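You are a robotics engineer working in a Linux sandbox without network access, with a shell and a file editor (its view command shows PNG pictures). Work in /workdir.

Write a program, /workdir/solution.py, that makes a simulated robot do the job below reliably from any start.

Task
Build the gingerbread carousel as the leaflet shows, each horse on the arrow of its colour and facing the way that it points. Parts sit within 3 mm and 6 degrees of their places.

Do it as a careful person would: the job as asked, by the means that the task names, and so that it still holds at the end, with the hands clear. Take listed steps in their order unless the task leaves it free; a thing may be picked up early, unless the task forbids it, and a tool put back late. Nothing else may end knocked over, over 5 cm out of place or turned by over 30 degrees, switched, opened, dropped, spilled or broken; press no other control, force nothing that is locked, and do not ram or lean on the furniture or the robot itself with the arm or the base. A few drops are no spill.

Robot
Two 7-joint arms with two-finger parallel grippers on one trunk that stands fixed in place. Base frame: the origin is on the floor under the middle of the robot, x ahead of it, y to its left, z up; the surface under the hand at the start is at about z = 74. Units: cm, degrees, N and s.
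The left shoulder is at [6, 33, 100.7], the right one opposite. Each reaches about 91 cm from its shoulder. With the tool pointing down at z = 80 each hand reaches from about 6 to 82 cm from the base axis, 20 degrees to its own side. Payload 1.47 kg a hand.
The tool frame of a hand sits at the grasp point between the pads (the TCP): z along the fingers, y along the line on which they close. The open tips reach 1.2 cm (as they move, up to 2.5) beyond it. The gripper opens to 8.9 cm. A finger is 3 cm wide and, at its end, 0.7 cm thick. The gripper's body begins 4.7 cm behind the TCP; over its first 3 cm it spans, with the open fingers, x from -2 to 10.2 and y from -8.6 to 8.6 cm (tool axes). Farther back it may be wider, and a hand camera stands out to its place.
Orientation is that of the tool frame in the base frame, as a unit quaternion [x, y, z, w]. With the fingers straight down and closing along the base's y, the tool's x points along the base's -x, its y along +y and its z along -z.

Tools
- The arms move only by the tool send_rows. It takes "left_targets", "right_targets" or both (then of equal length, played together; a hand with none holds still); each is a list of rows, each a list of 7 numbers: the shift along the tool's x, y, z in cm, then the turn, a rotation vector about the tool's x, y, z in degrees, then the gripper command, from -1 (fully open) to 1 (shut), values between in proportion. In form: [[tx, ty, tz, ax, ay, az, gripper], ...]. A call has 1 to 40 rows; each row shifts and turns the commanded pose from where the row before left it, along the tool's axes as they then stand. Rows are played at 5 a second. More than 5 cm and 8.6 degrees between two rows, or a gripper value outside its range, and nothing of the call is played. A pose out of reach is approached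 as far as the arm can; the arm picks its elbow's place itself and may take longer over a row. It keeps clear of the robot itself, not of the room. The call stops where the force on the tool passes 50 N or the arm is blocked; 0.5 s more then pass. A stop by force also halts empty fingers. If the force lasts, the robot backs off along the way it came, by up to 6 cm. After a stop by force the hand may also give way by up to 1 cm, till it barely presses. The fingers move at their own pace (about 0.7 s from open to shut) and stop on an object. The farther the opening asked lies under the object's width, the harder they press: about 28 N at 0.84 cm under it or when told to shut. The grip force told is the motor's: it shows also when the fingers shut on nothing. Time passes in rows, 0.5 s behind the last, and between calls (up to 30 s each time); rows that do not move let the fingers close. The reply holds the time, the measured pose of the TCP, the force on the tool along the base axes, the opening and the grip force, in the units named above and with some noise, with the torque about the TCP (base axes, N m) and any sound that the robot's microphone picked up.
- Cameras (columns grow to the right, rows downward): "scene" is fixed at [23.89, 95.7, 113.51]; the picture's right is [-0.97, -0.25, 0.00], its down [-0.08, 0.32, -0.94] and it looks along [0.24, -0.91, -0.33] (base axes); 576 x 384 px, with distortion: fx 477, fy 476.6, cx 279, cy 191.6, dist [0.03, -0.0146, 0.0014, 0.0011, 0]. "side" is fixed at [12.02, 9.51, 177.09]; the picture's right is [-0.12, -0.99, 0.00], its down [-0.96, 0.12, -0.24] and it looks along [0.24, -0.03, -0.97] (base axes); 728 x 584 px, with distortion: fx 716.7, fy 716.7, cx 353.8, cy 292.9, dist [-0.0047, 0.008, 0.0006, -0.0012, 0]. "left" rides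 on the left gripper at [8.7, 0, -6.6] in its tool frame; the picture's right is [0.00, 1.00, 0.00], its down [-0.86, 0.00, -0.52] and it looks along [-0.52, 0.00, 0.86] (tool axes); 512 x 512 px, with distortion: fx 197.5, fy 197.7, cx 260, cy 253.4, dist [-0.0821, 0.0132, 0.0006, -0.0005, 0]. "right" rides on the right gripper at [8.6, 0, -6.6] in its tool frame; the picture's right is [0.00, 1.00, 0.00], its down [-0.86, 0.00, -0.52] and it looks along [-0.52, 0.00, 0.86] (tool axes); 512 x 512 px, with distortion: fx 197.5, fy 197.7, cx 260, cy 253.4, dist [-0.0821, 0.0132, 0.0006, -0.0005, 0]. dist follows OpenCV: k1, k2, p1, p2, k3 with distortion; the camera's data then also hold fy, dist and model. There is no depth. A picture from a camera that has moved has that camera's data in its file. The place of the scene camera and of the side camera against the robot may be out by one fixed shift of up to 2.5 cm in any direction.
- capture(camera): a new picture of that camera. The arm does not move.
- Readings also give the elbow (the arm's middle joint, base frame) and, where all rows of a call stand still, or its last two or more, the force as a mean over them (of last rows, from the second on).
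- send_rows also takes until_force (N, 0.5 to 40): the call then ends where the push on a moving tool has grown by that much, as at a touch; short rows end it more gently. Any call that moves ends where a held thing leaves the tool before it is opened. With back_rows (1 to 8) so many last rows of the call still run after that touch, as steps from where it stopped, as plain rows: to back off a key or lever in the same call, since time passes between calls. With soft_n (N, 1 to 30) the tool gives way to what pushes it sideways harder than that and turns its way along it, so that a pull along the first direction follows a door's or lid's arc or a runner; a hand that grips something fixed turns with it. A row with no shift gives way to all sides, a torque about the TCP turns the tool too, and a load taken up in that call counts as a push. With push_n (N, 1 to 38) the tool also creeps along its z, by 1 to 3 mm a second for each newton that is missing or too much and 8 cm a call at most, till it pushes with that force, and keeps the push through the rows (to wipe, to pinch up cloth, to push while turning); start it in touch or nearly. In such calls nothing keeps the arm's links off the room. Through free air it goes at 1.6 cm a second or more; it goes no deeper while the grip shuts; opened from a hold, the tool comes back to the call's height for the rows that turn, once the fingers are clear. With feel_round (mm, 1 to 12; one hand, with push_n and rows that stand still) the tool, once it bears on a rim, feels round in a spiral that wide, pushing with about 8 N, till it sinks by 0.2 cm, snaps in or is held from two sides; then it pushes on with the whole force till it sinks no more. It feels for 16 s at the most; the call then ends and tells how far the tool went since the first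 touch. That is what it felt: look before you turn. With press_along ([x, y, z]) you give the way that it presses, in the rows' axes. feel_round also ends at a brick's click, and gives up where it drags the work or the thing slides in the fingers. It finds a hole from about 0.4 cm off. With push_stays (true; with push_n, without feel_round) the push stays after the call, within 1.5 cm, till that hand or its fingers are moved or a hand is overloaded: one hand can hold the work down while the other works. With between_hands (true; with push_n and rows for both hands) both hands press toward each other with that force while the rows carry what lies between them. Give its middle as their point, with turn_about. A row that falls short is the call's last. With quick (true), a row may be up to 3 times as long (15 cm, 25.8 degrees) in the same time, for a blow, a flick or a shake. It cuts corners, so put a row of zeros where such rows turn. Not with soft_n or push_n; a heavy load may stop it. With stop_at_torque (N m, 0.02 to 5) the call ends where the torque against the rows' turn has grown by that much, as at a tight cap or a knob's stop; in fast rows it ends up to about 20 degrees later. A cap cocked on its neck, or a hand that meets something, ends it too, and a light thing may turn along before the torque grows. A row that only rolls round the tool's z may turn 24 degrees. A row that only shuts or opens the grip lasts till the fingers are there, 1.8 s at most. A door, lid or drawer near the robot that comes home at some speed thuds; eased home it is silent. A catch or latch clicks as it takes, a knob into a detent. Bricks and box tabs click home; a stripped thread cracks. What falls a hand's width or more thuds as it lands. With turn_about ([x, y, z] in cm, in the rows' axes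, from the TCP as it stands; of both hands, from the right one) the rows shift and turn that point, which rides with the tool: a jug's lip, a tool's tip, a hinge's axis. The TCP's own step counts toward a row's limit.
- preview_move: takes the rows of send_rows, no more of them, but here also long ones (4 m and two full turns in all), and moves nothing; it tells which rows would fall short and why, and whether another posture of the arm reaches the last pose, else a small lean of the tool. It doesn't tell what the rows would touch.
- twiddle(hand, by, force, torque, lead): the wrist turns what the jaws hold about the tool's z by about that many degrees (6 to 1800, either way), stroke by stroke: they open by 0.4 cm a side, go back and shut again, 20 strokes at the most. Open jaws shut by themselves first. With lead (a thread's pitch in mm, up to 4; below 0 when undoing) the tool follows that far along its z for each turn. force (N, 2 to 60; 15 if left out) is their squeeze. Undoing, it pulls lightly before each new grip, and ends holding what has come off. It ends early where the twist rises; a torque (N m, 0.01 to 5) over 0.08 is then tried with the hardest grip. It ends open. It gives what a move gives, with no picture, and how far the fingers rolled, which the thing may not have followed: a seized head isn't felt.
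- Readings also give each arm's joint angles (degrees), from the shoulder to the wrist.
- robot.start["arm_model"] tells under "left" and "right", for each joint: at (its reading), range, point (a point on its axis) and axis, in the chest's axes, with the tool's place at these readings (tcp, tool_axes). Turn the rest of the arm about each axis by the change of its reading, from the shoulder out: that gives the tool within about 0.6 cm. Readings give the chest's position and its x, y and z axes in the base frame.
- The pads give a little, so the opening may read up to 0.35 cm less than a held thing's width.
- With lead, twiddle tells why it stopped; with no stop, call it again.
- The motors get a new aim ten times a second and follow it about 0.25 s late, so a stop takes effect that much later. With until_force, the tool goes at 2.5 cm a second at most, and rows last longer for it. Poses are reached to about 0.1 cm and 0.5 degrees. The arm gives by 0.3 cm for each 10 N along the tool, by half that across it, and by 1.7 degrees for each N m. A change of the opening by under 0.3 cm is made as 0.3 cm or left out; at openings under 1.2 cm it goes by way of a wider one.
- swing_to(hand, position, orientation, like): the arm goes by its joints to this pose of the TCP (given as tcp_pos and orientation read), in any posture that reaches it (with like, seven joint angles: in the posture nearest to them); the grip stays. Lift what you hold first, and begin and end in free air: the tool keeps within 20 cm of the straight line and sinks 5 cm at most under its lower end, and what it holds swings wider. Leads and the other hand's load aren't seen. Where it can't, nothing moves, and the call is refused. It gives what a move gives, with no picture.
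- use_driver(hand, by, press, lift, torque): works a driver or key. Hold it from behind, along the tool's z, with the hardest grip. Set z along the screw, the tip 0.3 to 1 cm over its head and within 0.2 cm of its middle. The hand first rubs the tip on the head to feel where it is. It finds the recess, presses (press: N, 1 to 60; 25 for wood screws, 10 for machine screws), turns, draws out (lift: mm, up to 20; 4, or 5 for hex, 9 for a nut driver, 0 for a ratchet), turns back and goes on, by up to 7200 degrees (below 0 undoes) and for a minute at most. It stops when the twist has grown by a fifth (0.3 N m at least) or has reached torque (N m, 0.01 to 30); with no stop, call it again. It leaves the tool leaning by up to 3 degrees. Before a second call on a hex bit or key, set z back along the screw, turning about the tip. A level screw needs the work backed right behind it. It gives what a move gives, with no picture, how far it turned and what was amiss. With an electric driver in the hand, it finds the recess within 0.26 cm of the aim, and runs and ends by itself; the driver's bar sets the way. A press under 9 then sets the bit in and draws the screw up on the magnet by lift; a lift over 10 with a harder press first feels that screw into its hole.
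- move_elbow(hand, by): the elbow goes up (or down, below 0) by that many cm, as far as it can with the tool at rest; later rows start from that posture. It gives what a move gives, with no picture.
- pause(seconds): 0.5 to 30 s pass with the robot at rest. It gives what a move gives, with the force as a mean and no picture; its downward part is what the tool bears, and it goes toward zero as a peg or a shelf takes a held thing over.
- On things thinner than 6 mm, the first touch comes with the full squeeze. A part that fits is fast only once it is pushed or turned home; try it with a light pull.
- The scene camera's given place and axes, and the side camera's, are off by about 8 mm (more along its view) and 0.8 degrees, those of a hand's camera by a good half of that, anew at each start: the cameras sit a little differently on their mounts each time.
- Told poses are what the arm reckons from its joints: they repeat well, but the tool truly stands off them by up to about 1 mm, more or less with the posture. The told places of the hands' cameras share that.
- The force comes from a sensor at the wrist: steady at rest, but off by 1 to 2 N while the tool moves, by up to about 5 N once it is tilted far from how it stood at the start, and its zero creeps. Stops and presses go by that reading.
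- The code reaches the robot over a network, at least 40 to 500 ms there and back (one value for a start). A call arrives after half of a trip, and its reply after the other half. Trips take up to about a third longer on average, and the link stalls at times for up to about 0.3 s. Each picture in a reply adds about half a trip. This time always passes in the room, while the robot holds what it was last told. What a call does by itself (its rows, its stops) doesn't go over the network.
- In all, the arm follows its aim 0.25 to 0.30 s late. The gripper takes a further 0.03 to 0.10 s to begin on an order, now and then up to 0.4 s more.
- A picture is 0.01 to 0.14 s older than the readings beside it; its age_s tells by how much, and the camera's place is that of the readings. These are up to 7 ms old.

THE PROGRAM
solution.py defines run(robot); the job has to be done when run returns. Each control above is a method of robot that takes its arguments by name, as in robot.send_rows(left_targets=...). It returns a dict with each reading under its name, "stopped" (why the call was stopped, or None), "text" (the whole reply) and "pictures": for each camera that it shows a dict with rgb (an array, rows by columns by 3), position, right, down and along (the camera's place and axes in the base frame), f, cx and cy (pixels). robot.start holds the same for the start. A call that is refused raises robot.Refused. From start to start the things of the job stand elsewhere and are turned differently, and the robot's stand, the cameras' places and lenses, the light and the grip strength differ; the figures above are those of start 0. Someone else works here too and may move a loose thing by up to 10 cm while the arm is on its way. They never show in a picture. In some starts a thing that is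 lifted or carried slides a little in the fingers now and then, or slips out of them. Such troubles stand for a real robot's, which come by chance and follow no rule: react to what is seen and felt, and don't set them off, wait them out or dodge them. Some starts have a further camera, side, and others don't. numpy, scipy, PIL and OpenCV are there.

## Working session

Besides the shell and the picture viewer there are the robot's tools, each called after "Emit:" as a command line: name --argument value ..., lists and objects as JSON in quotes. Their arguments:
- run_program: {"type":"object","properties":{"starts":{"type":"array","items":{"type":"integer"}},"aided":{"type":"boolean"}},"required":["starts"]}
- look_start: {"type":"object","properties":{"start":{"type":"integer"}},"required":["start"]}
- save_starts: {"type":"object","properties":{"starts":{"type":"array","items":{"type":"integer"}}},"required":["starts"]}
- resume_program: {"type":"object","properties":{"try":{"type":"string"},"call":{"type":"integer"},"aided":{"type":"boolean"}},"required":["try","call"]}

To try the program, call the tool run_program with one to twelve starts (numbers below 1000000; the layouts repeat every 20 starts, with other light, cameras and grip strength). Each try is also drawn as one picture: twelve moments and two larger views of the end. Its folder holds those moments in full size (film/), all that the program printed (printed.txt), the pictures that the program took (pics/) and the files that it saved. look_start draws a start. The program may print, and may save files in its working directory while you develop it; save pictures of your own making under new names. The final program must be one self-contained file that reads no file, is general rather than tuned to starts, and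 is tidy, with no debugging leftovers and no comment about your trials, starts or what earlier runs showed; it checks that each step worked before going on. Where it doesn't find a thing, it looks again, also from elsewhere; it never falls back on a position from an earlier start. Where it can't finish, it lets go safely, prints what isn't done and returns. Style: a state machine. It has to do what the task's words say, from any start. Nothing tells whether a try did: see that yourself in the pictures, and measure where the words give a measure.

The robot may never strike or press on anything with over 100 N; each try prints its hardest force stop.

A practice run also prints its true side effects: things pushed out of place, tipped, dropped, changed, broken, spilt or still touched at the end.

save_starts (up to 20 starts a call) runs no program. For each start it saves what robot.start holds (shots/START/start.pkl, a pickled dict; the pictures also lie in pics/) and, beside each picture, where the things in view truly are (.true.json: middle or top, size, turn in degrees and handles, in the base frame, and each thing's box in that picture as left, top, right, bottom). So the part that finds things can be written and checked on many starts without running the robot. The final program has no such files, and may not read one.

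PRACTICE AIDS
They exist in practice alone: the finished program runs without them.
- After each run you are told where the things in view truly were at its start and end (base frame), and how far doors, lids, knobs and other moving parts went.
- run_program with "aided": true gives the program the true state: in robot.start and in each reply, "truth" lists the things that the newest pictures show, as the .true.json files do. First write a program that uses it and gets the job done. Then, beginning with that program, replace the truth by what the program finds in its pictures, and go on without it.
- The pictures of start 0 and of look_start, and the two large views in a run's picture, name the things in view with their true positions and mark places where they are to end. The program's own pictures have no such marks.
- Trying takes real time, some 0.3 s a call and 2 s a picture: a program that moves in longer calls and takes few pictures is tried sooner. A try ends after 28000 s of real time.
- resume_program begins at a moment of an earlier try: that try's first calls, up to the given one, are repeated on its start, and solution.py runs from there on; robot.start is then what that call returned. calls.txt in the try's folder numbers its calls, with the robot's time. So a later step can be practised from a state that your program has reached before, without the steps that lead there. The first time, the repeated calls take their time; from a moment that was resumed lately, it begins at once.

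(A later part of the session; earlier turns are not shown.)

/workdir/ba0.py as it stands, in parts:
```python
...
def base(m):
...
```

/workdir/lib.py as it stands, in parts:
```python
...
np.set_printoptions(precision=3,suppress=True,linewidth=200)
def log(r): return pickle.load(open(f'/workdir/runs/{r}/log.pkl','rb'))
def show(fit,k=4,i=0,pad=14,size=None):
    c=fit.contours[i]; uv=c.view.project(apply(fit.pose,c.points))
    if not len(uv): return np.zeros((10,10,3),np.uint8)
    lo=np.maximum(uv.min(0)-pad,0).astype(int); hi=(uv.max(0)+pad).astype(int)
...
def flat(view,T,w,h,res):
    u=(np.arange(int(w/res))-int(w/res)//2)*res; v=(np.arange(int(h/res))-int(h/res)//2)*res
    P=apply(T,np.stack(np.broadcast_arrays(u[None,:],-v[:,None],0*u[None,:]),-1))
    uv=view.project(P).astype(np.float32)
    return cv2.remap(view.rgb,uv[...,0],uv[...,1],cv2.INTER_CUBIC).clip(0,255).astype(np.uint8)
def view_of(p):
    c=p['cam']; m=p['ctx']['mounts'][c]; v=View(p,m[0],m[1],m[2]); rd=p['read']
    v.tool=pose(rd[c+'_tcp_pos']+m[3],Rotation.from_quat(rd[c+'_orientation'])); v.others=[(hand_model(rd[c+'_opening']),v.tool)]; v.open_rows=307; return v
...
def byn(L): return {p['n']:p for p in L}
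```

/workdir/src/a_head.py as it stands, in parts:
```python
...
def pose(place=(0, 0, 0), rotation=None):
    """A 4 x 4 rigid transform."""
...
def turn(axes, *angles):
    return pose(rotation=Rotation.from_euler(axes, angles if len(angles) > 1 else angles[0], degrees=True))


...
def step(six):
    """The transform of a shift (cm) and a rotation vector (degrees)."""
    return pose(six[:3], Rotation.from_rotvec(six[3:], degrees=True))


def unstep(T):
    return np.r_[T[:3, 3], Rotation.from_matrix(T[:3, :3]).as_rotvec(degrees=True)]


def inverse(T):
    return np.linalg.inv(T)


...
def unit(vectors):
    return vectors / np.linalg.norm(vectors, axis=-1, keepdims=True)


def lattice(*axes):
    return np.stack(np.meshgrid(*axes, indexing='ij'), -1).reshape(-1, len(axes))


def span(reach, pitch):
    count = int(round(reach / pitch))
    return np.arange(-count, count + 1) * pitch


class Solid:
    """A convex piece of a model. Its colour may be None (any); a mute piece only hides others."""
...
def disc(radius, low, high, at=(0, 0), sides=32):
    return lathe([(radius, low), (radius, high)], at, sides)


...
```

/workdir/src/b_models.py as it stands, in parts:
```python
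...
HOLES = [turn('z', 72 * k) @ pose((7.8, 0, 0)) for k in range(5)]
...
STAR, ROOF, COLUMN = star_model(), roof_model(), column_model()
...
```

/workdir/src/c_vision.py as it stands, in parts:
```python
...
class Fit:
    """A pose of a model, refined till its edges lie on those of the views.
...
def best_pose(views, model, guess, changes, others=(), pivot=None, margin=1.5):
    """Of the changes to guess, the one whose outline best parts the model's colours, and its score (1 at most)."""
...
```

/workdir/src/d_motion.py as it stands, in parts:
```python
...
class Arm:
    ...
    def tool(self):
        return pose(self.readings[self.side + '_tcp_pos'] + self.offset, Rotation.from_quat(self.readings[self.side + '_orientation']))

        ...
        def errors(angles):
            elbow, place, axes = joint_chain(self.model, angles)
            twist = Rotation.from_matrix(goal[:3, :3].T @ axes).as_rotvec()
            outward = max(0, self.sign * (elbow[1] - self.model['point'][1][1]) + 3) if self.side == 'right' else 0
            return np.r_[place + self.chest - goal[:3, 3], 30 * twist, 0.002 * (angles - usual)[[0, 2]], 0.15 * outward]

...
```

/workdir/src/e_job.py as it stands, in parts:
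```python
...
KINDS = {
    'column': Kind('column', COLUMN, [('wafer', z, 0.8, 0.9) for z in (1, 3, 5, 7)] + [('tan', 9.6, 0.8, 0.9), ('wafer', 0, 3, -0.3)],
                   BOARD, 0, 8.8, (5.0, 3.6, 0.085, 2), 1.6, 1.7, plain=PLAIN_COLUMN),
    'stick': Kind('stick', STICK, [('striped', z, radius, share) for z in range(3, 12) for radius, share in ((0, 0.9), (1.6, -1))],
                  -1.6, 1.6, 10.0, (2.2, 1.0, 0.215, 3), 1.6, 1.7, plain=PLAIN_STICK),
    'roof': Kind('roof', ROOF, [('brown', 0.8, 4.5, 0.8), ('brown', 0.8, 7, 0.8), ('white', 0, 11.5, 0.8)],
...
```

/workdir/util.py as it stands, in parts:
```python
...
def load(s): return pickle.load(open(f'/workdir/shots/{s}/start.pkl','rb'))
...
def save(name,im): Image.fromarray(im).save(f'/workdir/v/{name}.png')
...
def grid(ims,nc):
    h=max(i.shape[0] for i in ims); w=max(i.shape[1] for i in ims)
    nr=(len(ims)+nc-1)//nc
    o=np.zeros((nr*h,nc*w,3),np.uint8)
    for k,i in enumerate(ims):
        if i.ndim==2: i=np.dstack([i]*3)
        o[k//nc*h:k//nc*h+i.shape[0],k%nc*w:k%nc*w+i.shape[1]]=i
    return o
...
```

View /workdir/v/s1.png

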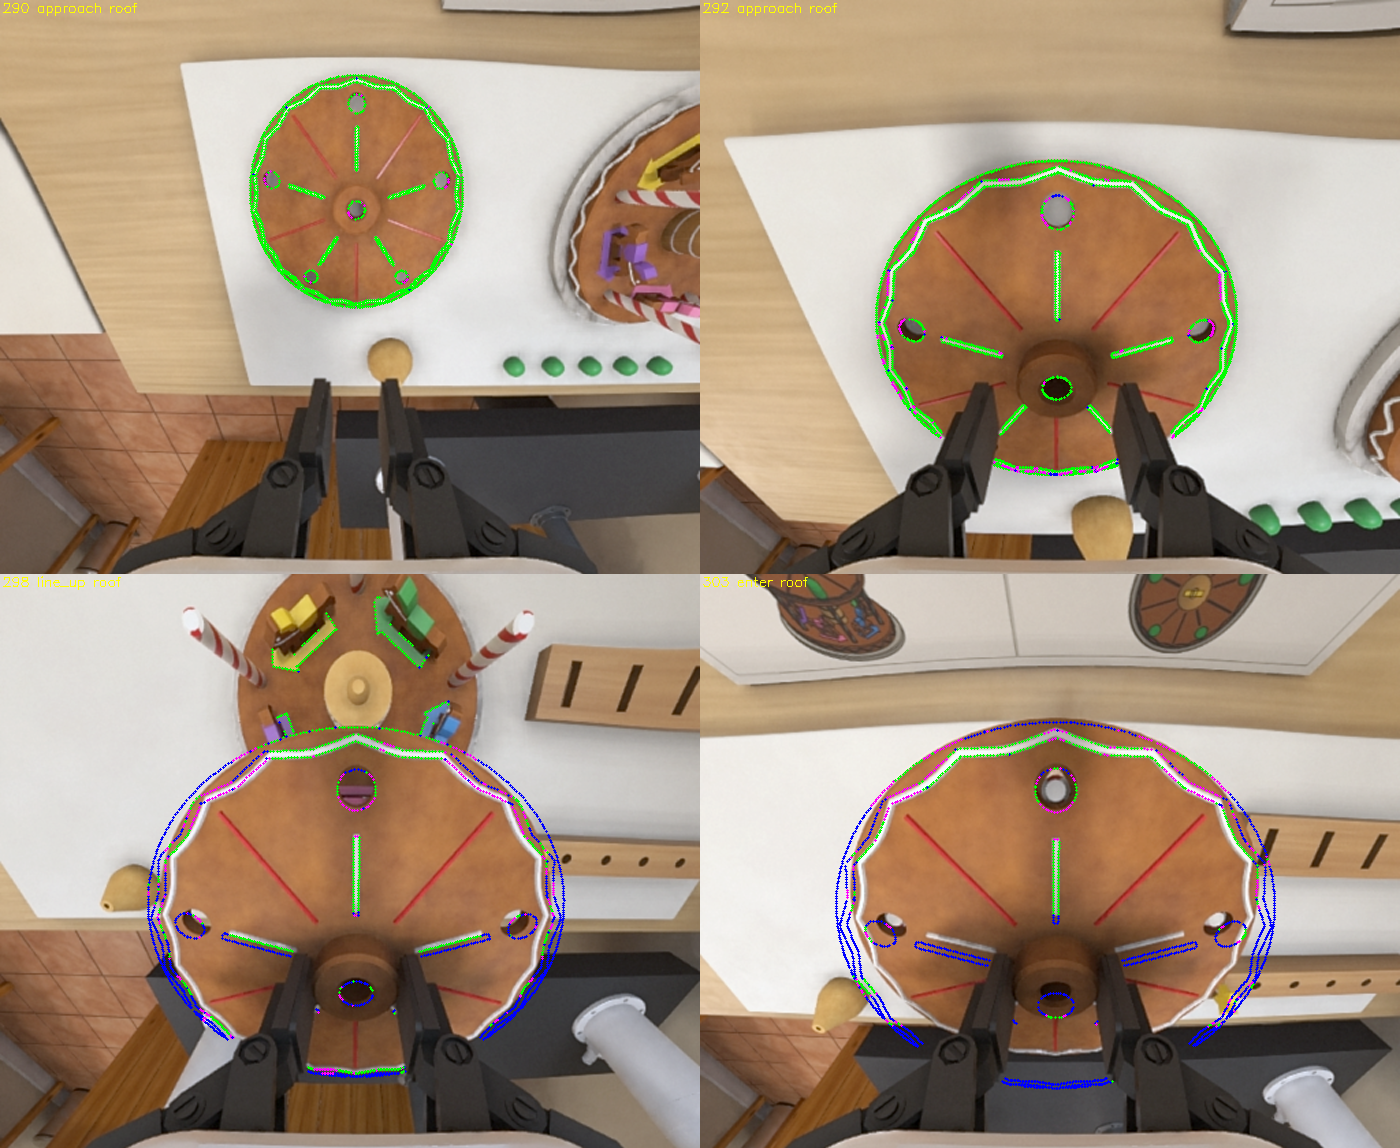

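```bash
cd /workdir && cat > t.py <<'E'
from lib import *
L=log('017_start0'); B=byn(L)
k=KINDS['roof']; ims=[]
for n in (290,292):
    v=view_of(B[n]); T=B[n]['fits'][-1]['pose']
    f=Fit([v],ROOF,T,(.3,.3,.3,1,1,1)); print(n,f.pose[:3,3],f.change,f.support)
G=B[298]['ctx']['before']['d']['grasp']
for n in (298,303,308,316,321,351,356):
    v=view_of(B[n]); pivot=v.tool@pose((0,0,1.2))
    T,s=best_pose([v],ROOF,v.tool@G,lattice(span(.3,.15),[0],np.arange(-.4,1.4,.1),[0],span(8,1),[0]),pivot=pivot)
    f=Fit([v],ROOF,T,(.3,.3,.3,1,1,1),pivot=pivot); g=inverse(v.tool)@f.pose
    print(n,round(s,2),unstep(inverse(G)@g),g[:3,3],f.pose[:3,3],round(f.support,2),f.change[6])
    ims.append(show(f,size=560))
save('s1',grid(ims[:6],3))
E
python t.py
```

```text
290 [48.684 42.832 75.149] [ 0.007  0.    -0.038 -0.017  0.115  0.007  0.021] 0.948976993560791
292 [48.623 42.8   75.346] [-0.005 -0.003  0.002 -0.061  0.174  0.012 -0.021] 0.8437838554382324
298 0.54 [ 0.019  0.027 -0.843  0.063  2.667  0.16 ] [ 0.03  -0.027  4.354] [36.198 12.959 93.082] 0.5 -0.00965509795579985
303 0.51 [ 0.223  0.031 -0.846  0.388 -5.297 -0.017] [ 0.233 -0.031  4.358] [48.511 12.872 87.318] 0.52 -0.005720811574516611
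308 0.29 [  0.288  -0.033  -0.543  -0.487 -10.432  -0.141] [0.298 0.034 4.055] [48.546 12.939 87.561] 0.34 0.0035402091053015595
316 0.25 [  0.272  -0.     -0.164   0.005 -10.445  -0.291] [0.282 0.001 3.676] [48.35  12.819 87.811] 0.3 0.006790608380145001
321 0.27 [  0.209   0.013  -0.37   -0.005 -10.984  -0.099] [ 0.219 -0.012  3.882] [48.447 12.763 87.834] 0.34 0.006645914399068236
351 0.38 [  0.085   0.055  -0.256  -0.745 -11.207   0.103] [ 0.096 -0.055  3.768] [48.586 13.035 87.588] 0.44 -0.006873134483579554Traceback (most recent call last):
  File "/workdir/t.py", line 9, in <module>
    v=view_of(B[n]); pivot=v.tool@pose((0,0,1.2))
  File "/workdir/lib.py", line 23, in view_of
    c=p['cam']; m=p['ctx']['mounts'][c]; v=View(p,m[0],m[1],m[2]); rd=p['read']
                  ~^^^^^^^
KeyError: 'ctx'
```

View /workdir/v/s1.png

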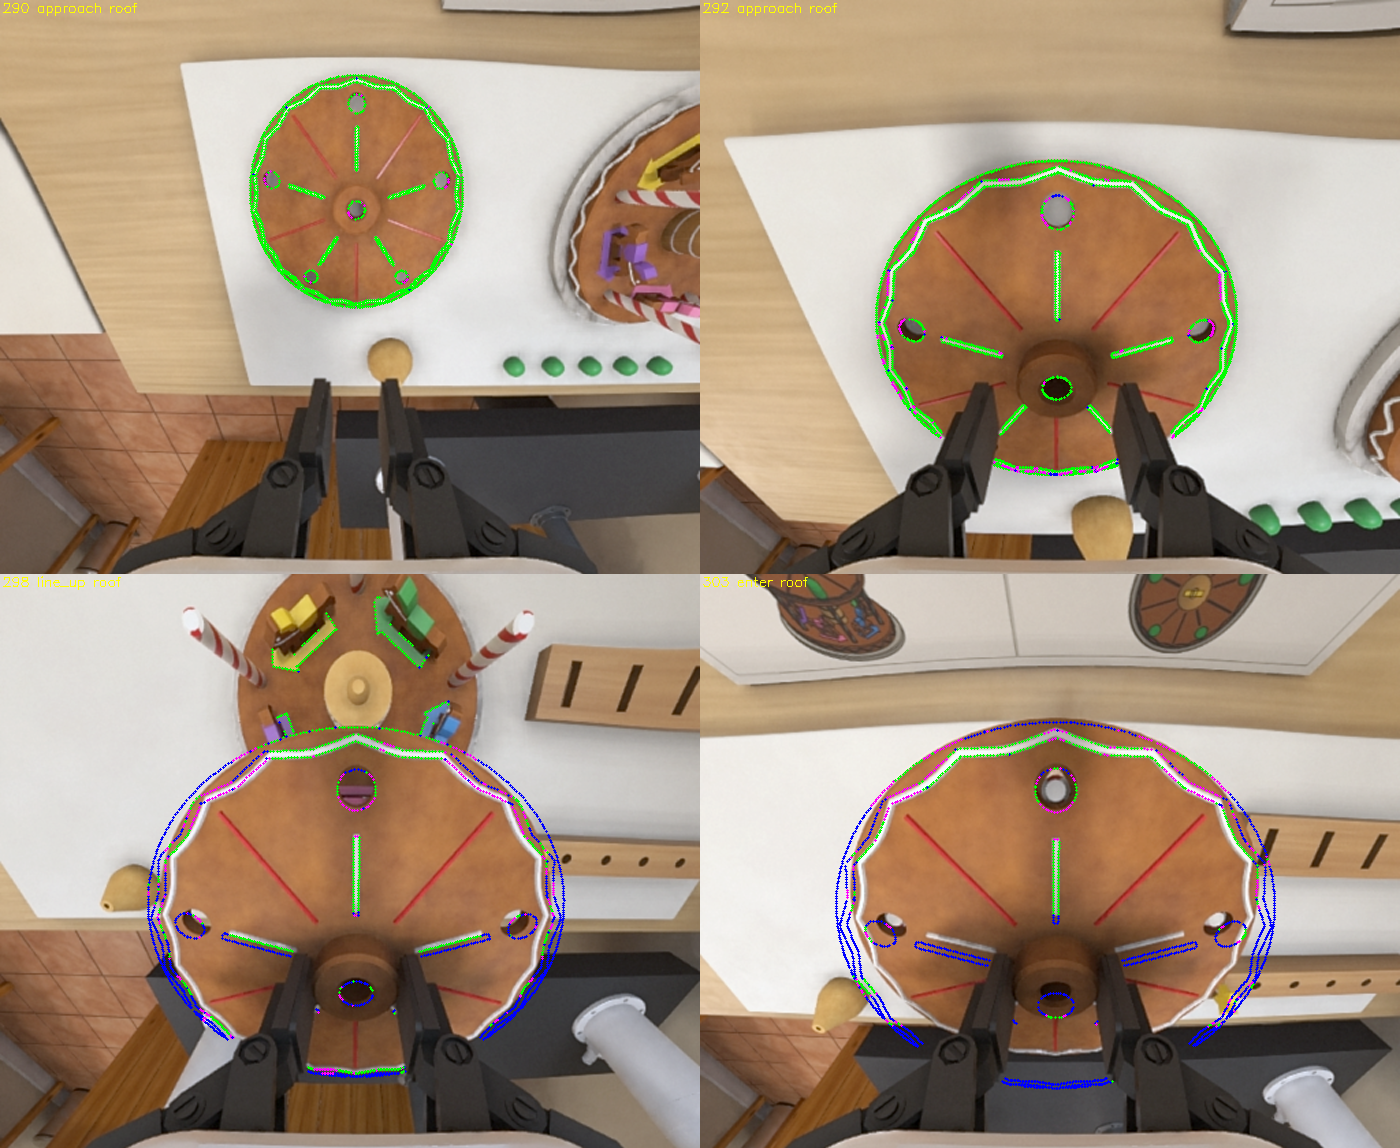

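```bash
cd /workdir && python - <<'E'
s=open('lib.py').read()
s=s.replace("def log(r): return pickle.load(open(f'/workdir/runs/{r}/log.pkl','rb'))","""def log(r):
    L=pickle.load(open(f'/workdir/runs/{r}/log.pkl','rb'))
    for a,b in zip(L,L[1:]): b.setdefault('ctx',a.get('ctx'))
    return L""")
open('lib.py','w').write(s)
E
python t.py; tail -3 runs/017_start0/calls.txt; ls runs/017_start0/film | head -20
```

```text
290 [48.684 42.832 75.149] [ 0.007  0.    -0.038 -0.017  0.115  0.007  0.021] 0.948976993560791
292 [48.623 42.8   75.346] [-0.005 -0.003  0.002 -0.061  0.174  0.012 -0.021] 0.8437838554382324
298 0.54 [ 0.019  0.027 -0.843  0.063  2.667  0.16 ] [ 0.03  -0.027  4.354] [36.198 12.959 93.082] 0.5 -0.00965509795579985
303 0.51 [ 0.223  0.031 -0.846  0.388 -5.297 -0.017] [ 0.233 -0.031  4.358] [48.511 12.872 87.318] 0.52 -0.005720811574516611
308 0.29 [  0.288  -0.033  -0.543  -0.487 -10.432  -0.141] [0.298 0.034 4.055] [48.546 12.939 87.561] 0.34 0.0035402091053015595
316 0.25 [  0.272  -0.     -0.164   0.005 -10.445  -0.291] [0.282 0.001 3.676] [48.35  12.819 87.811] 0.3 0.006790608380145001
321 0.27 [  0.209   0.013  -0.37   -0.005 -10.984  -0.099] [ 0.219 -0.012  3.882] [48.447 12.763 87.834] 0.34 0.006645914399068236
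351 0.38 [  0.085   0.055  -0.256  -0.745 -11.207   0.103] [ 0.096 -0.055  3.768] [48.586 13.035 87.588] 0.44 -0.006873134483579554
356 0.09 [-0.458  0.091 -0.642  0.058  7.902 -0.953] [-0.448 -0.092  4.154] [47.99  13.09  90.032] 0.12 -0.018415372195517997
354 686.2 s send_rows
355 687.9 s send_rows
356 688.1 s capture
00_154s.png
01_189s.png
02_210s.png
03_246s.png
04_274s.png
05_324s.png
06_363s.png
07_427s.png
08_474s.png
09_557s.png
10_620s.png
11_688s.png
```

View /workdir/v/s1.png

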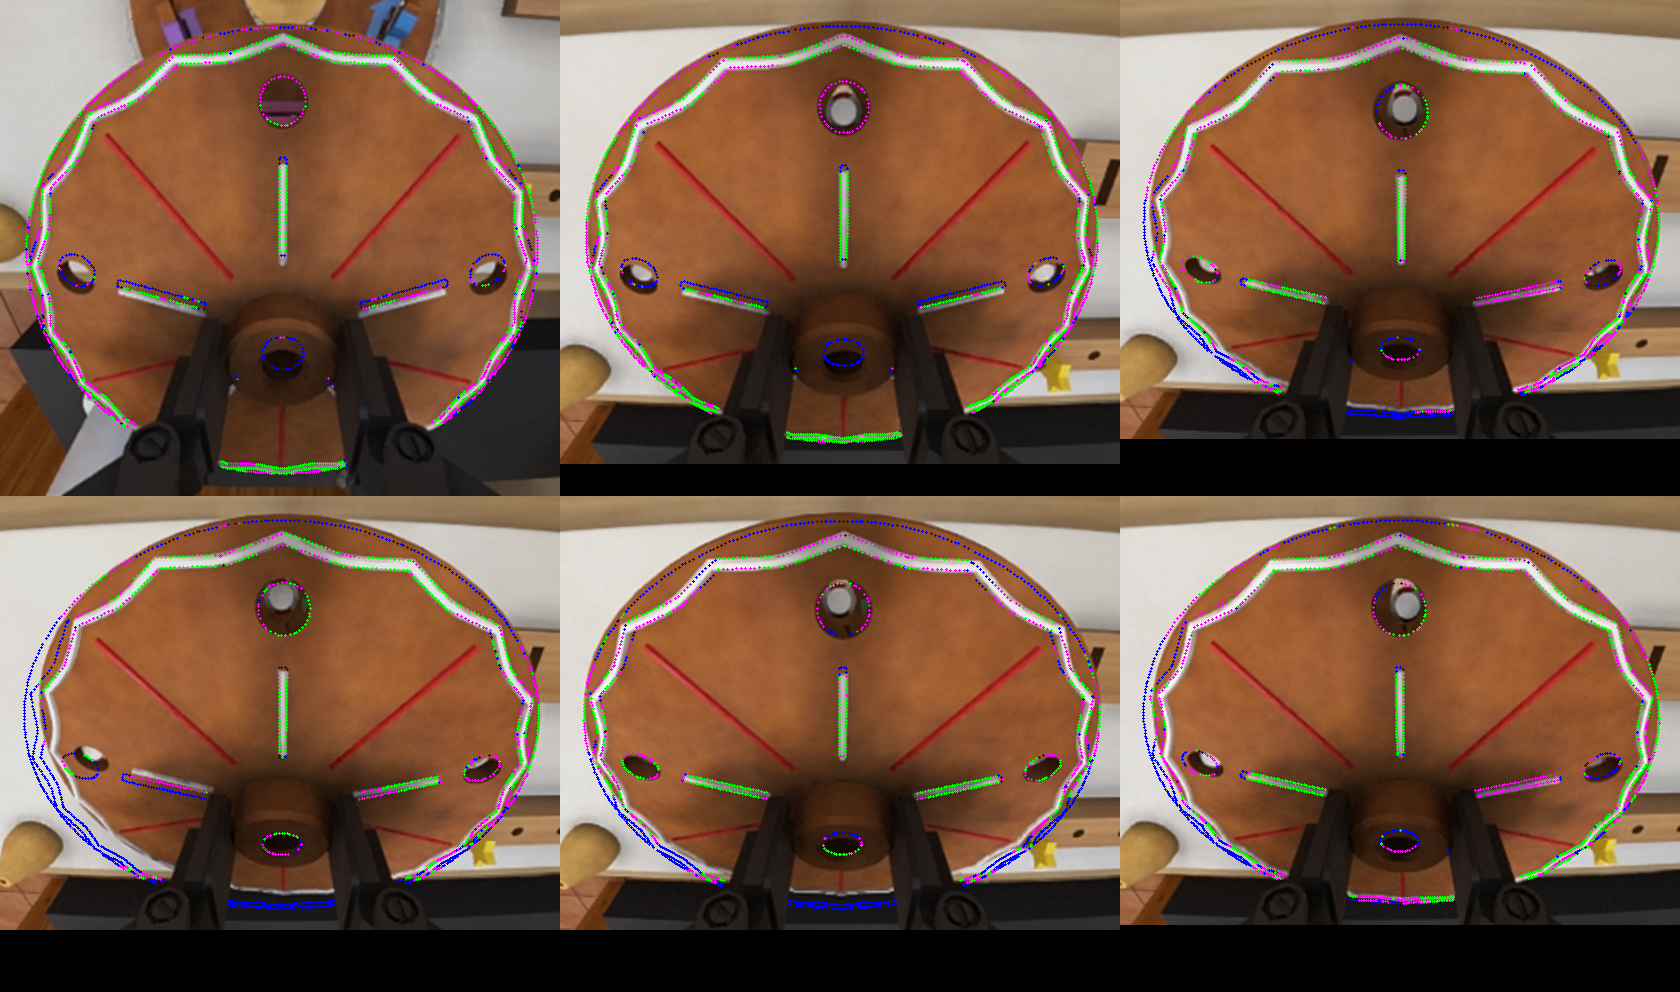

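```bash
cd /workdir && cat > t.py <<'E'
from lib import *
L=log('017_start0'); B=byn(L)
k=KINDS['roof']; ims=[]
G=B[298]['ctx']['before']['d']['grasp']
for n in (298,303,308,321):
    v=view_of(B[n]); pivot=v.tool@pose((0,0,1.7)); R=[]
    for pitch in np.arange(-15,16,3):
      for z in (0,.4,.8):
        T=pivot@step(np.r_[0,0,z,0,pitch,0])@inverse(pivot)@v.tool@G
        f=Fit([v],ROOF,T,(.3,.3,.3,1,3,1),pivot=pivot,reaches=(6,4,3,2,1.5)); R.append((f.support,pitch,z,f))
    R.sort(key=lambda e:-e[0])
    for s,p,z,f in R[:3]:
        print(n,round(s,2),p,z,unstep(inverse(pivot)@f.pose@inverse(G)@inverse(v.tool)@pivot),f.pose[:3,3],f.change[6])
    ims.append(show(R[0][3],size=700))
save('s1',grid(ims[:6],2))
E
time python t.py
```

```text
298 0.53 0 0 [ 0.095  0.009  0.824  0.089 -2.547 -0.669] [36.192 12.925 93.102] -0.012776100275044463
298 0.51 6 0.8 [ 0.096  0.001  0.848  0.217 -2.537 -0.474] [36.194 12.937 93.078] -0.012726945073826337
298 0.51 0 0.8 [ 0.103 -0.01   0.845  0.164 -2.659 -0.335] [36.197 12.947 93.081] -0.010614603110353145
303 0.52 9 0.8 [ 0.055 -0.002  0.854  0.453  5.3   -0.179] [48.51  12.858 87.319] -0.00563565429098043
303 0.51 0 0.8 [ 0.053 -0.01   0.854  0.42   5.301 -0.083] [48.508 12.865 87.319] -0.00538421020159711
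303 0.51 6 0.4 [ 0.055  0.002  0.854  0.461  5.299 -0.235] [48.51  12.854 87.319] -0.006108994306073024
308 0.51 6 0.8 [-0.005  0.022  0.779 -1.551 11.449 -0.162] [48.613 12.903 87.364] -0.002887650098415403
308 0.51 15 0.8 [-0.005  0.005  0.782 -1.61  11.435  0.049] [48.612 12.917 87.362] -0.0018871038926670063
308 0.51 9 0.8 [-0.005  0.017  0.781 -1.563 11.445 -0.104] [48.612 12.907 87.363] -0.0027672417561631795
321 0.52 6 0.8 [-0.076 -0.021  0.673 -0.105 14.216  0.244] [48.607 12.768 87.59 ] -0.0019486047873879515
321 0.52 15 0.8 [-0.075 -0.     0.671 -0.068 14.211 -0.062] [48.608 12.75  87.591] -0.00208558806136018
321 0.52 9 0.4 [-0.075 -0.004  0.671 -0.072 14.214 -0.011] [48.607 12.753 87.591] -0.002169209260718022
real	1m6.747s
user	1m44.532s
sys	0m0.160s
```

View /workdir/v/s1.png

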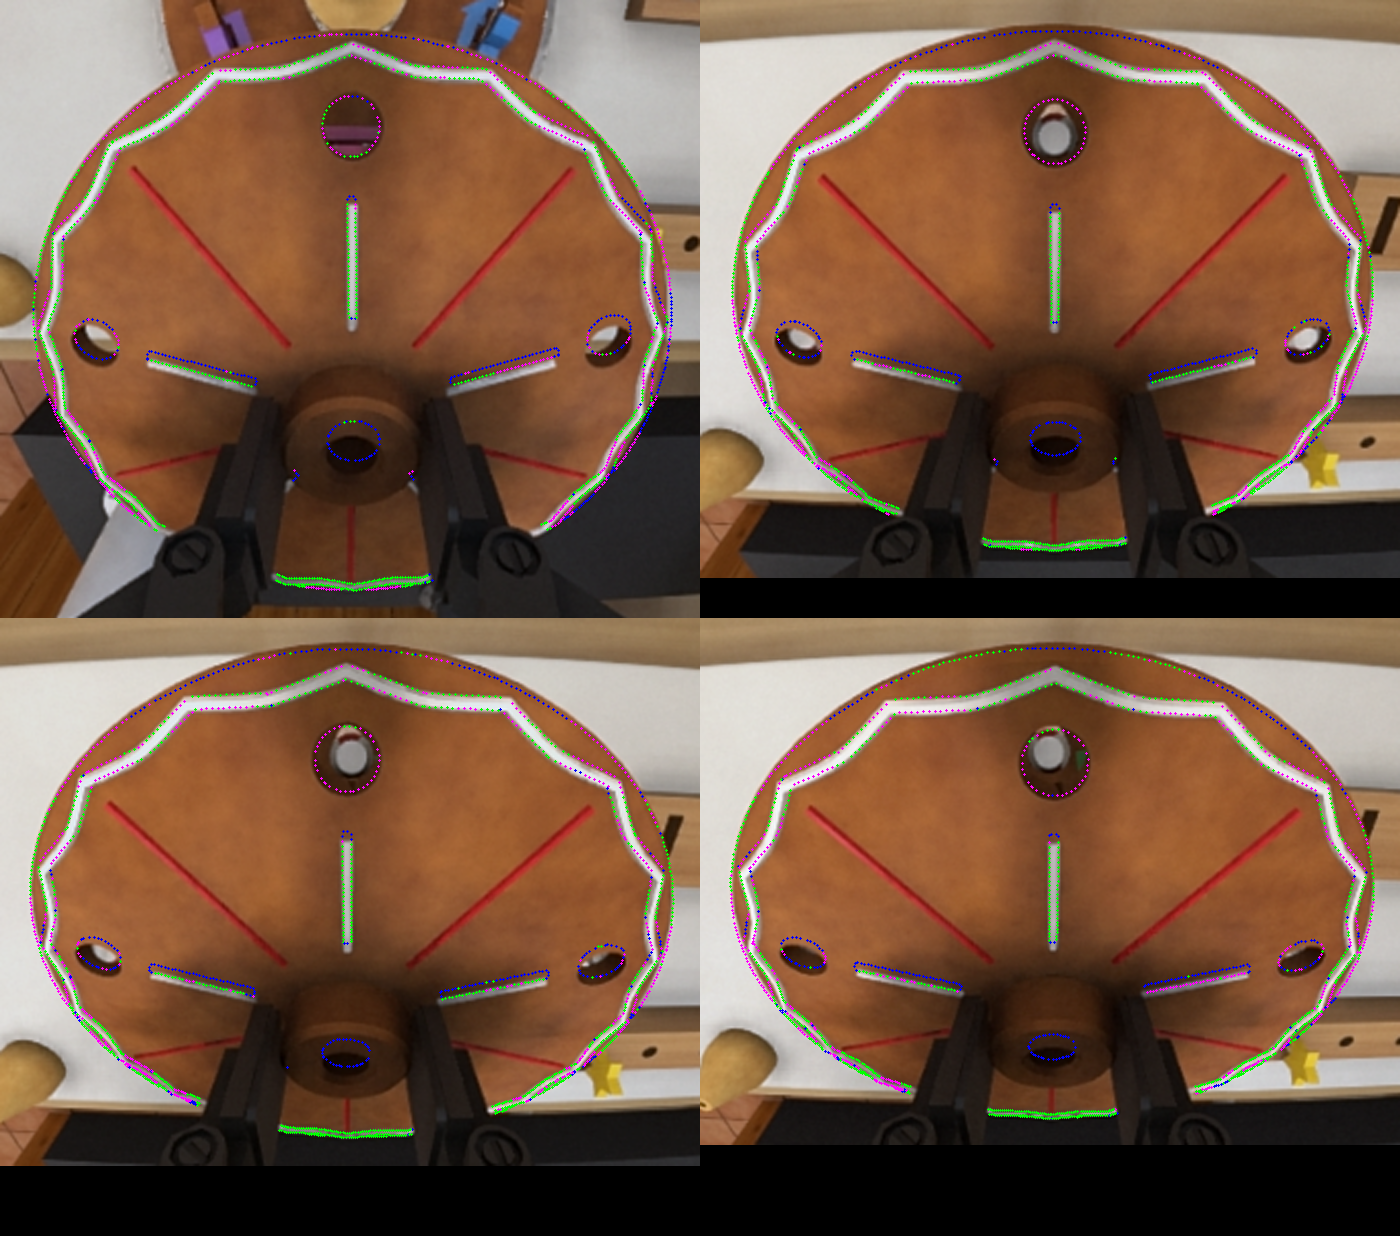

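```bash
cd /workdir && cat > t.py <<'E'
from lib import *
L=log('017_start0'); B=byn(L)
G=B[298]['ctx']['before']['d']['grasp']
print(G)
ims=[]
from util import ruled
for n in (290,292,298):
    v=view_of(B[n]); T=B[292]['fits'][-1]['pose'] if n<298 else v.tool@G
    print(n,(inverse(T)@v.pose)[:3,3], B[n]['age_s'] if 'age_s' in B[n] else '', B[n]['f'], B[n]['dist'])
    im=flat(v,T@pose((0,0,.8))@turn('z',-90),22,22,.035)
    c=len(im)//2
    cv2.circle(im,(c,c),int(9.65/.035),(0,255,0),1); cv2.circle(im,(c,c),int(7.8/.035),(0,255,0),1);cv2.circle(im,(c,c),int(2.05/.035),(0,255,0),1)
    ims.append(im)
save('s1',grid(ims,3))
E
time python t.py
```

```text
[[ 1.     0.003  0.     0.01 ]
 [ 0.003 -1.     0.     0.   ]
 [ 0.     0.    -1.     3.512]
 [ 0.     0.     0.     1.   ]]
290 [ 1.702  0.078 27.647] 0.017 197.5 [-0.082  0.013  0.001 -0.001  0.   ]
292 [ 8.672  0.076 12.816] 0.02 197.5 [-0.082  0.013  0.001 -0.001  0.   ]
298 [ 8.622  0.07  10.486] 0.024 197.5 [-0.082  0.013  0.001 -0.001  0.   ]
real	0m1.554s
user	0m1.503s
sys	0m0.274s
```

View /workdir/v/s1.png

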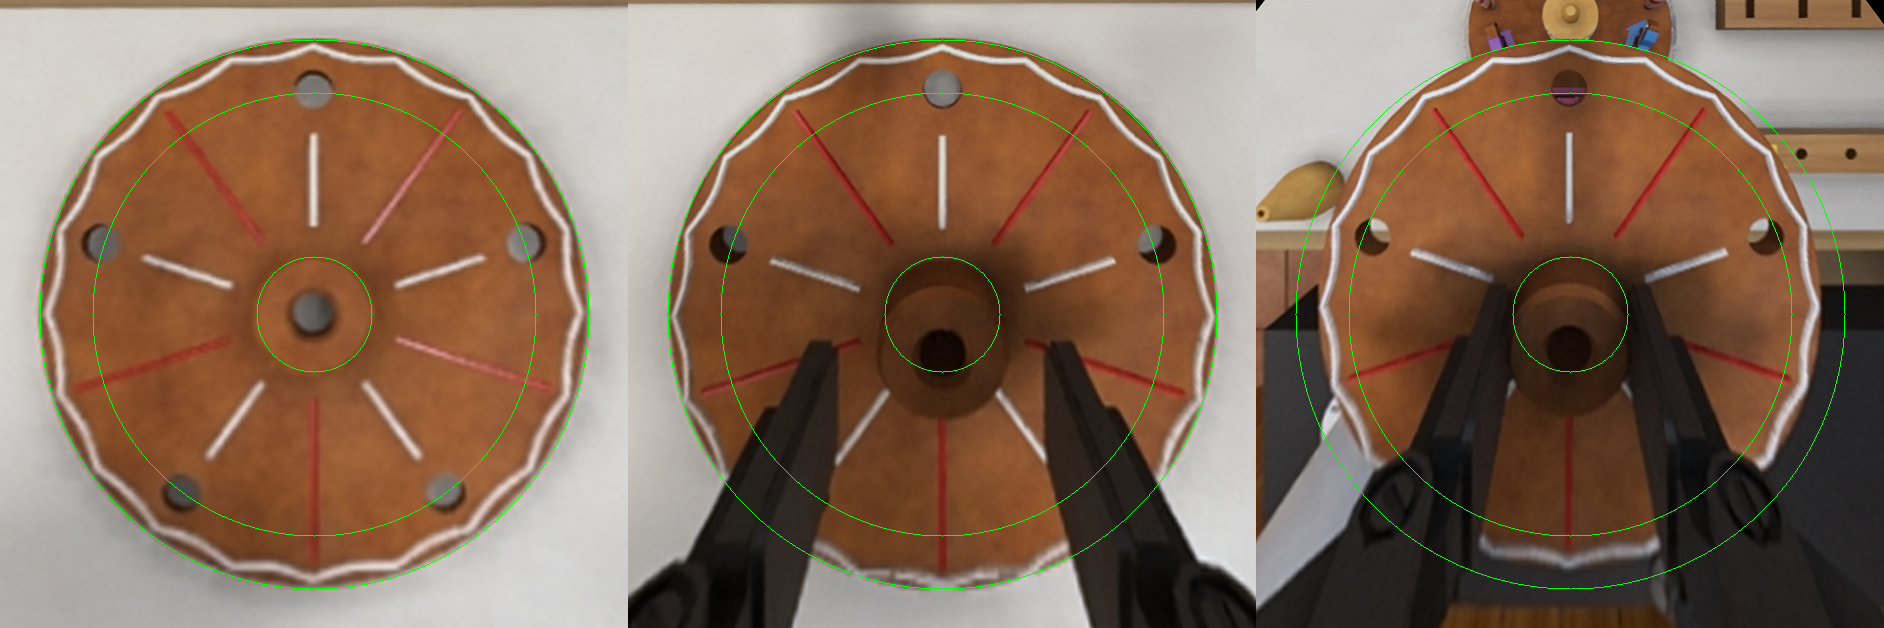

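```bash
cd /workdir && cat > t.py <<'E'
from lib import *
L=log('017_start0'); B=byn(L)
G=B[298]['ctx']['before']['d']['grasp']; base=B[298]['ctx']['base']
def squashed(model,k): return [Solid(p.colour,p.points*[1,k,1],p.mute) for p in model]
ims=[]
for n in (298,303,308,356):
  v=view_of(B[n]); pivot=v.tool@pose((0,0,1.7)); R=[]
  for k in (1,.97,.95,.93):
    M=squashed(ROOF,k)
    for pitch in ((0,) if n in(298,356) else (3,8,12)):
        T=pivot@step(np.r_[0,0,.4,0,pitch,0])@inverse(pivot)@v.tool@G
        if n==356: T=best_pose([v],M,base@pose((0,0,8)),lattice(span(.6,.15),span(.6,.15),span(1,.2),[0],[0],[0]))[0]
        f=Fit([v],M,T,(.3,.3,.3,1,3,1),pivot=pivot if n<356 else None,reaches=(6,4,3,2,1.5)); R.append((f.support,k,f))
  R.sort(key=lambda e:-e[0])
  for s,k,f in R[:3]:
        print(n,round(s,2),k,unstep(inverse(pivot)@f.pose@inverse(G)@inverse(v.tool)@pivot),unstep(inverse(base)@f.pose),f.change[6])
  ims.append(show(R[0][2],size=700))
save('s1',grid(ims[:6],2))
E
time python t.py
```

```text
298 0.82 0.95 [ 0.029 -0.04   0.388 -0.023  0.078 -0.039] [-12.049   0.106  15.055   0.092  -0.078  -0.099] -0.011636481512552631
298 0.7 0.97 [ 0.02  -0.04   0.549 -0.    -0.646 -0.076] [-12.081   0.107  14.893   0.113   0.646  -0.061] -0.01808439123681143
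298 0.62 0.93 [-0.017 -0.032  0.196  0.018  1.343 -0.097] [-12.055   0.099  15.247   0.135  -1.343  -0.042] -0.008813012456132288
303 0.8 0.95 [ 0.041 -0.008  0.438  0.434  7.546 -0.112] [ 0.308  0.001  9.261  0.559 -7.546 -0.033] -0.009730938494826032
303 0.8 0.95 [ 0.041 -0.008  0.438  0.434  7.545 -0.111] [ 0.308  0.001  9.261  0.559 -7.544 -0.033] -0.009719042394347668
303 0.8 0.95 [ 0.041 -0.008  0.438  0.434  7.545 -0.112] [ 0.308  0.001  9.261  0.559 -7.545 -0.033] -0.009734067569397178
308 0.8 0.95 [ 0.005  0.023  0.396 -1.553 13.356 -0.175] [  0.422   0.041   9.278  -1.534 -13.358   0.039] -0.005454713189513457
308 0.8 0.95 [ 0.005  0.023  0.396 -1.553 13.355 -0.175] [  0.422   0.041   9.278  -1.534 -13.357   0.039] -0.00545569984785726
308 0.66 0.97 [-0.015  0.019  0.524 -1.476 12.762 -0.124] [  0.384   0.047   9.146  -1.459 -12.764  -0.012] -0.00480764145247453
356 0.86 1 [ -0.461  -0.632   4.074 -10.51    3.882   0.372] [ -0.151   0.418   8.152 -10.848  -3.898  -0.497] -0.007656984797340788
356 0.63 0.97 [-0.434 -0.638  3.975 -9.368  4.592  0.883] [-0.103  0.459  8.247 -9.705 -4.609 -1.006] -0.011499070881675483
356 0.56 0.95 [-0.44  -0.669  3.935 -8.55   5.313  1.45 ] [-0.087  0.515  8.284 -8.886 -5.33  -1.571] -0.012845284773955922
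real	0m22.664s
user	0m21.893s
sys	0m2.375s
```

View /workdir/v/s1.png

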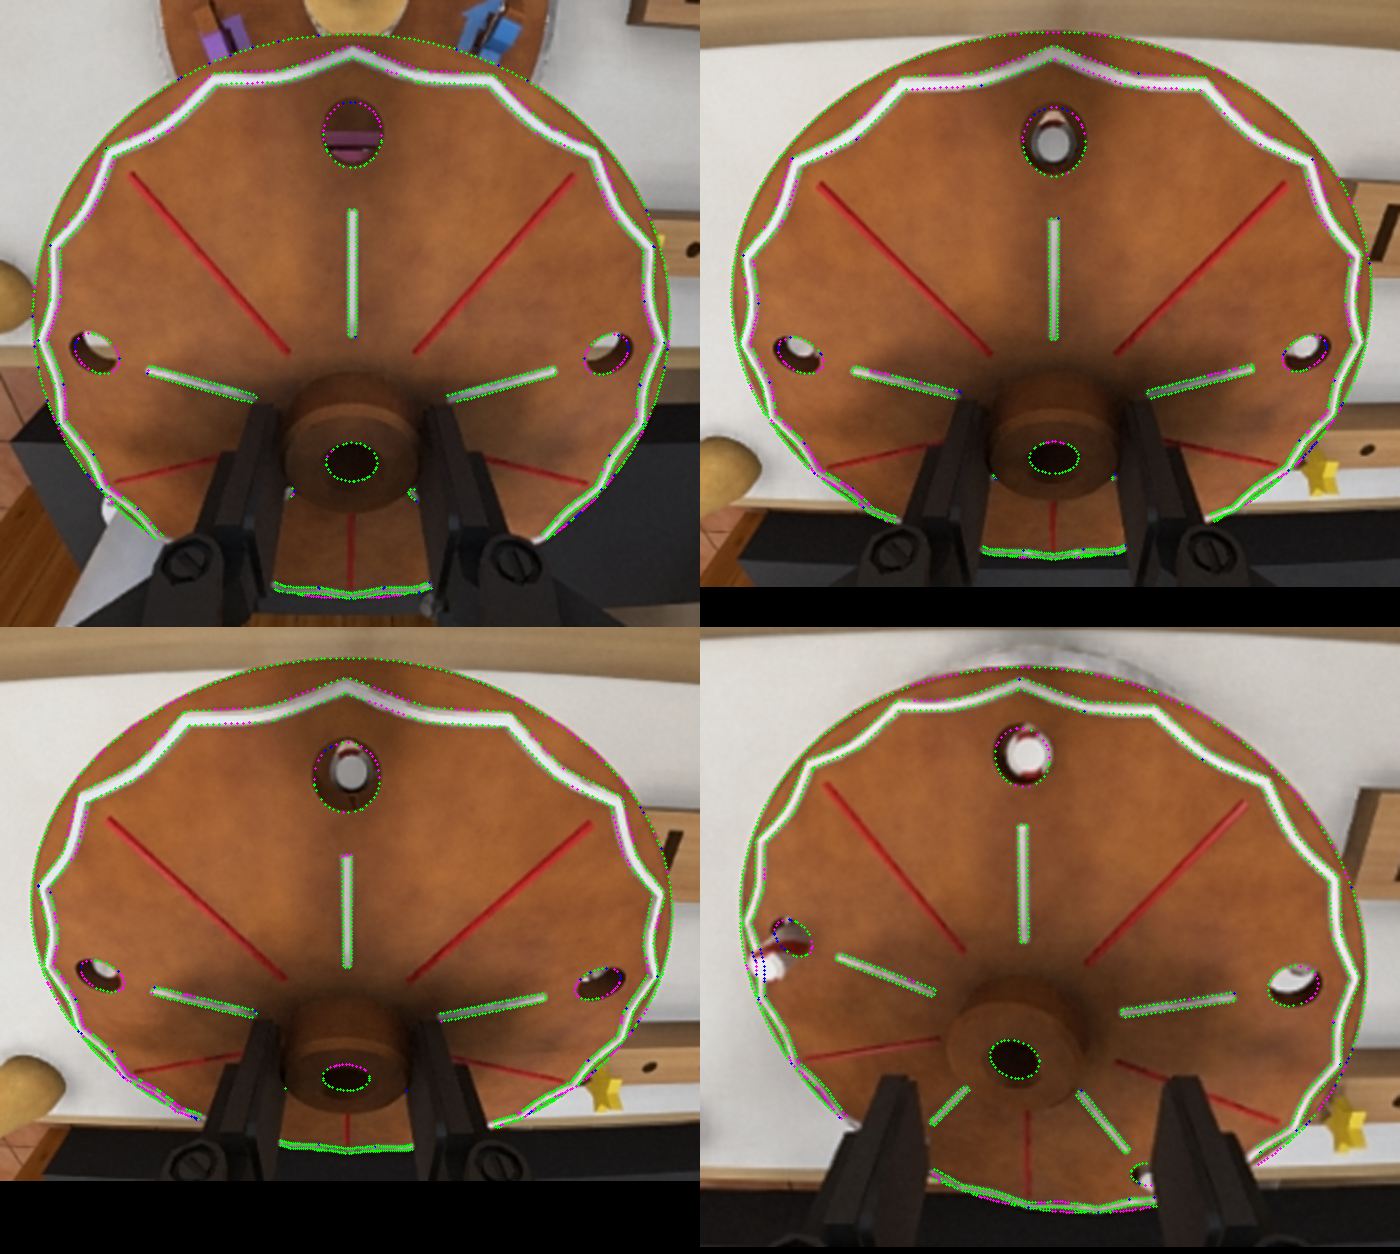

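```bash
cd /workdir && cat > t.py <<'E'
from lib import *
L=log('017_start0'); B=byn(L)
base=B[298]['ctx']['base']
views=[view_of(B[n]) for n in (290,292)]
T0=B[292]['fits'][-1]['pose']
def piping(start, end, w, z0,z1):
    a, b = (radius * np.array([np.cos(np.radians(angle)), np.sin(np.radians(angle))]) for radius, angle in (start, end))
    side = w * unit(b - a)[::-1] * [1, -1]
    return Solid('white', [(*corner, z) for corner in (a - side, a + side, b - side, b + side) for z in (z0, z1)])
P=dict(R=9.5,t=.8,hub=2.4,hr=.7,hole=.65,s0=3.0,s1=6.16,z0=9.21,z1=8.9,w=.1,ph=.14)
def model(p):
    t=p['t']
    m = [Solid('brown', disc(p['R'], 0, t, sides=72)), Solid('brown', disc(2.0, t, p['hub'])), Solid(None, disc(p['hr'], p['hub'], p['hub']+.002))]
    m += [Solid(None, disc(p['hole'], t, t+.002, hole[:2, 3], 20)) for hole in HOLES]
    m += [piping((p['s0'], angle), (p['s1'], angle),p['w'],t,t+p['ph']) for angle in range(0, 360, 72)]
    return m + [piping((p['z0'], angle), (p['z1'], angle + half),p['w'],t,t+p['ph']) for angle in range(0, 360, 18) for half in (-9, 9)]
def ev(p,show_=False):
    m=model(p); T=T0.copy(); T[2,3]=base[2,3]-3.0
    fs=[Fit([v],m,T,(.3,.3,.3,0,0,1)) for v in views]
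    if show_:
        for f in fs:
            c=f.contours[0]; e=c.errors(f.pose)*c.pixel; r=np.hypot(*c.points[:,:2].T); z=c.points[:,2]; w=c.weight
            rad=np.sum(unit(c.points*[1,1,0])*c.outward,1)
            def st(k): k=k&(w>.3); return '%.3f'%np.median(-e[k]) if k.sum() else '-'
            br=c.colours=='brown'; wh=c.colours=='white'; no=np.array([x is None for x in c.colours])
            print('rel',(inverse(base)@f.pose)[:3,3],'sup %.2f'%f.support,'rim',st(br&(r>9)),'zig out',st(wh&(r>8)&(rad>.3)),'zig in',st(wh&(r>8)&(rad<-.3)),'holes out',st(no&(r>5)&(rad>.5)),'in',st(no&(r>5)&(rad<-.5)),'side',st(no&(r>5)&(abs(rad)<.5)),'hubhole',st(no&(r<2)),'spoke side',st(wh&(r<7)&(abs(rad)<.4)),'outer',st(wh&(r<7)&(rad>.7)),'inner',st(wh&(r<7)&(rad<-.7)))
    return fs
fs=ev(P,True)
save('s1',grid([show(f,size=700) for f in fs],2))
E
time python t.py
```

```text
rel [ 0.442 29.97  -2.933] sup 0.97 rim 0.033 zig out 0.010 zig in 0.020 holes out 0.017 in 0.053 side 0.033 hubhole 0.065 spoke side 0.038 outer 0.042 inner -0.000
rel [ 0.485 29.937 -2.953] sup 0.84 rim -0.002 zig out -0.037 zig in -0.026 holes out -0.017 in 0.029 side -0.002 hubhole 0.002 spoke side -0.019 outer 0.021 inner 0.014
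real	0m1.576s
user	0m1.665s
sys	0m0.116s
```

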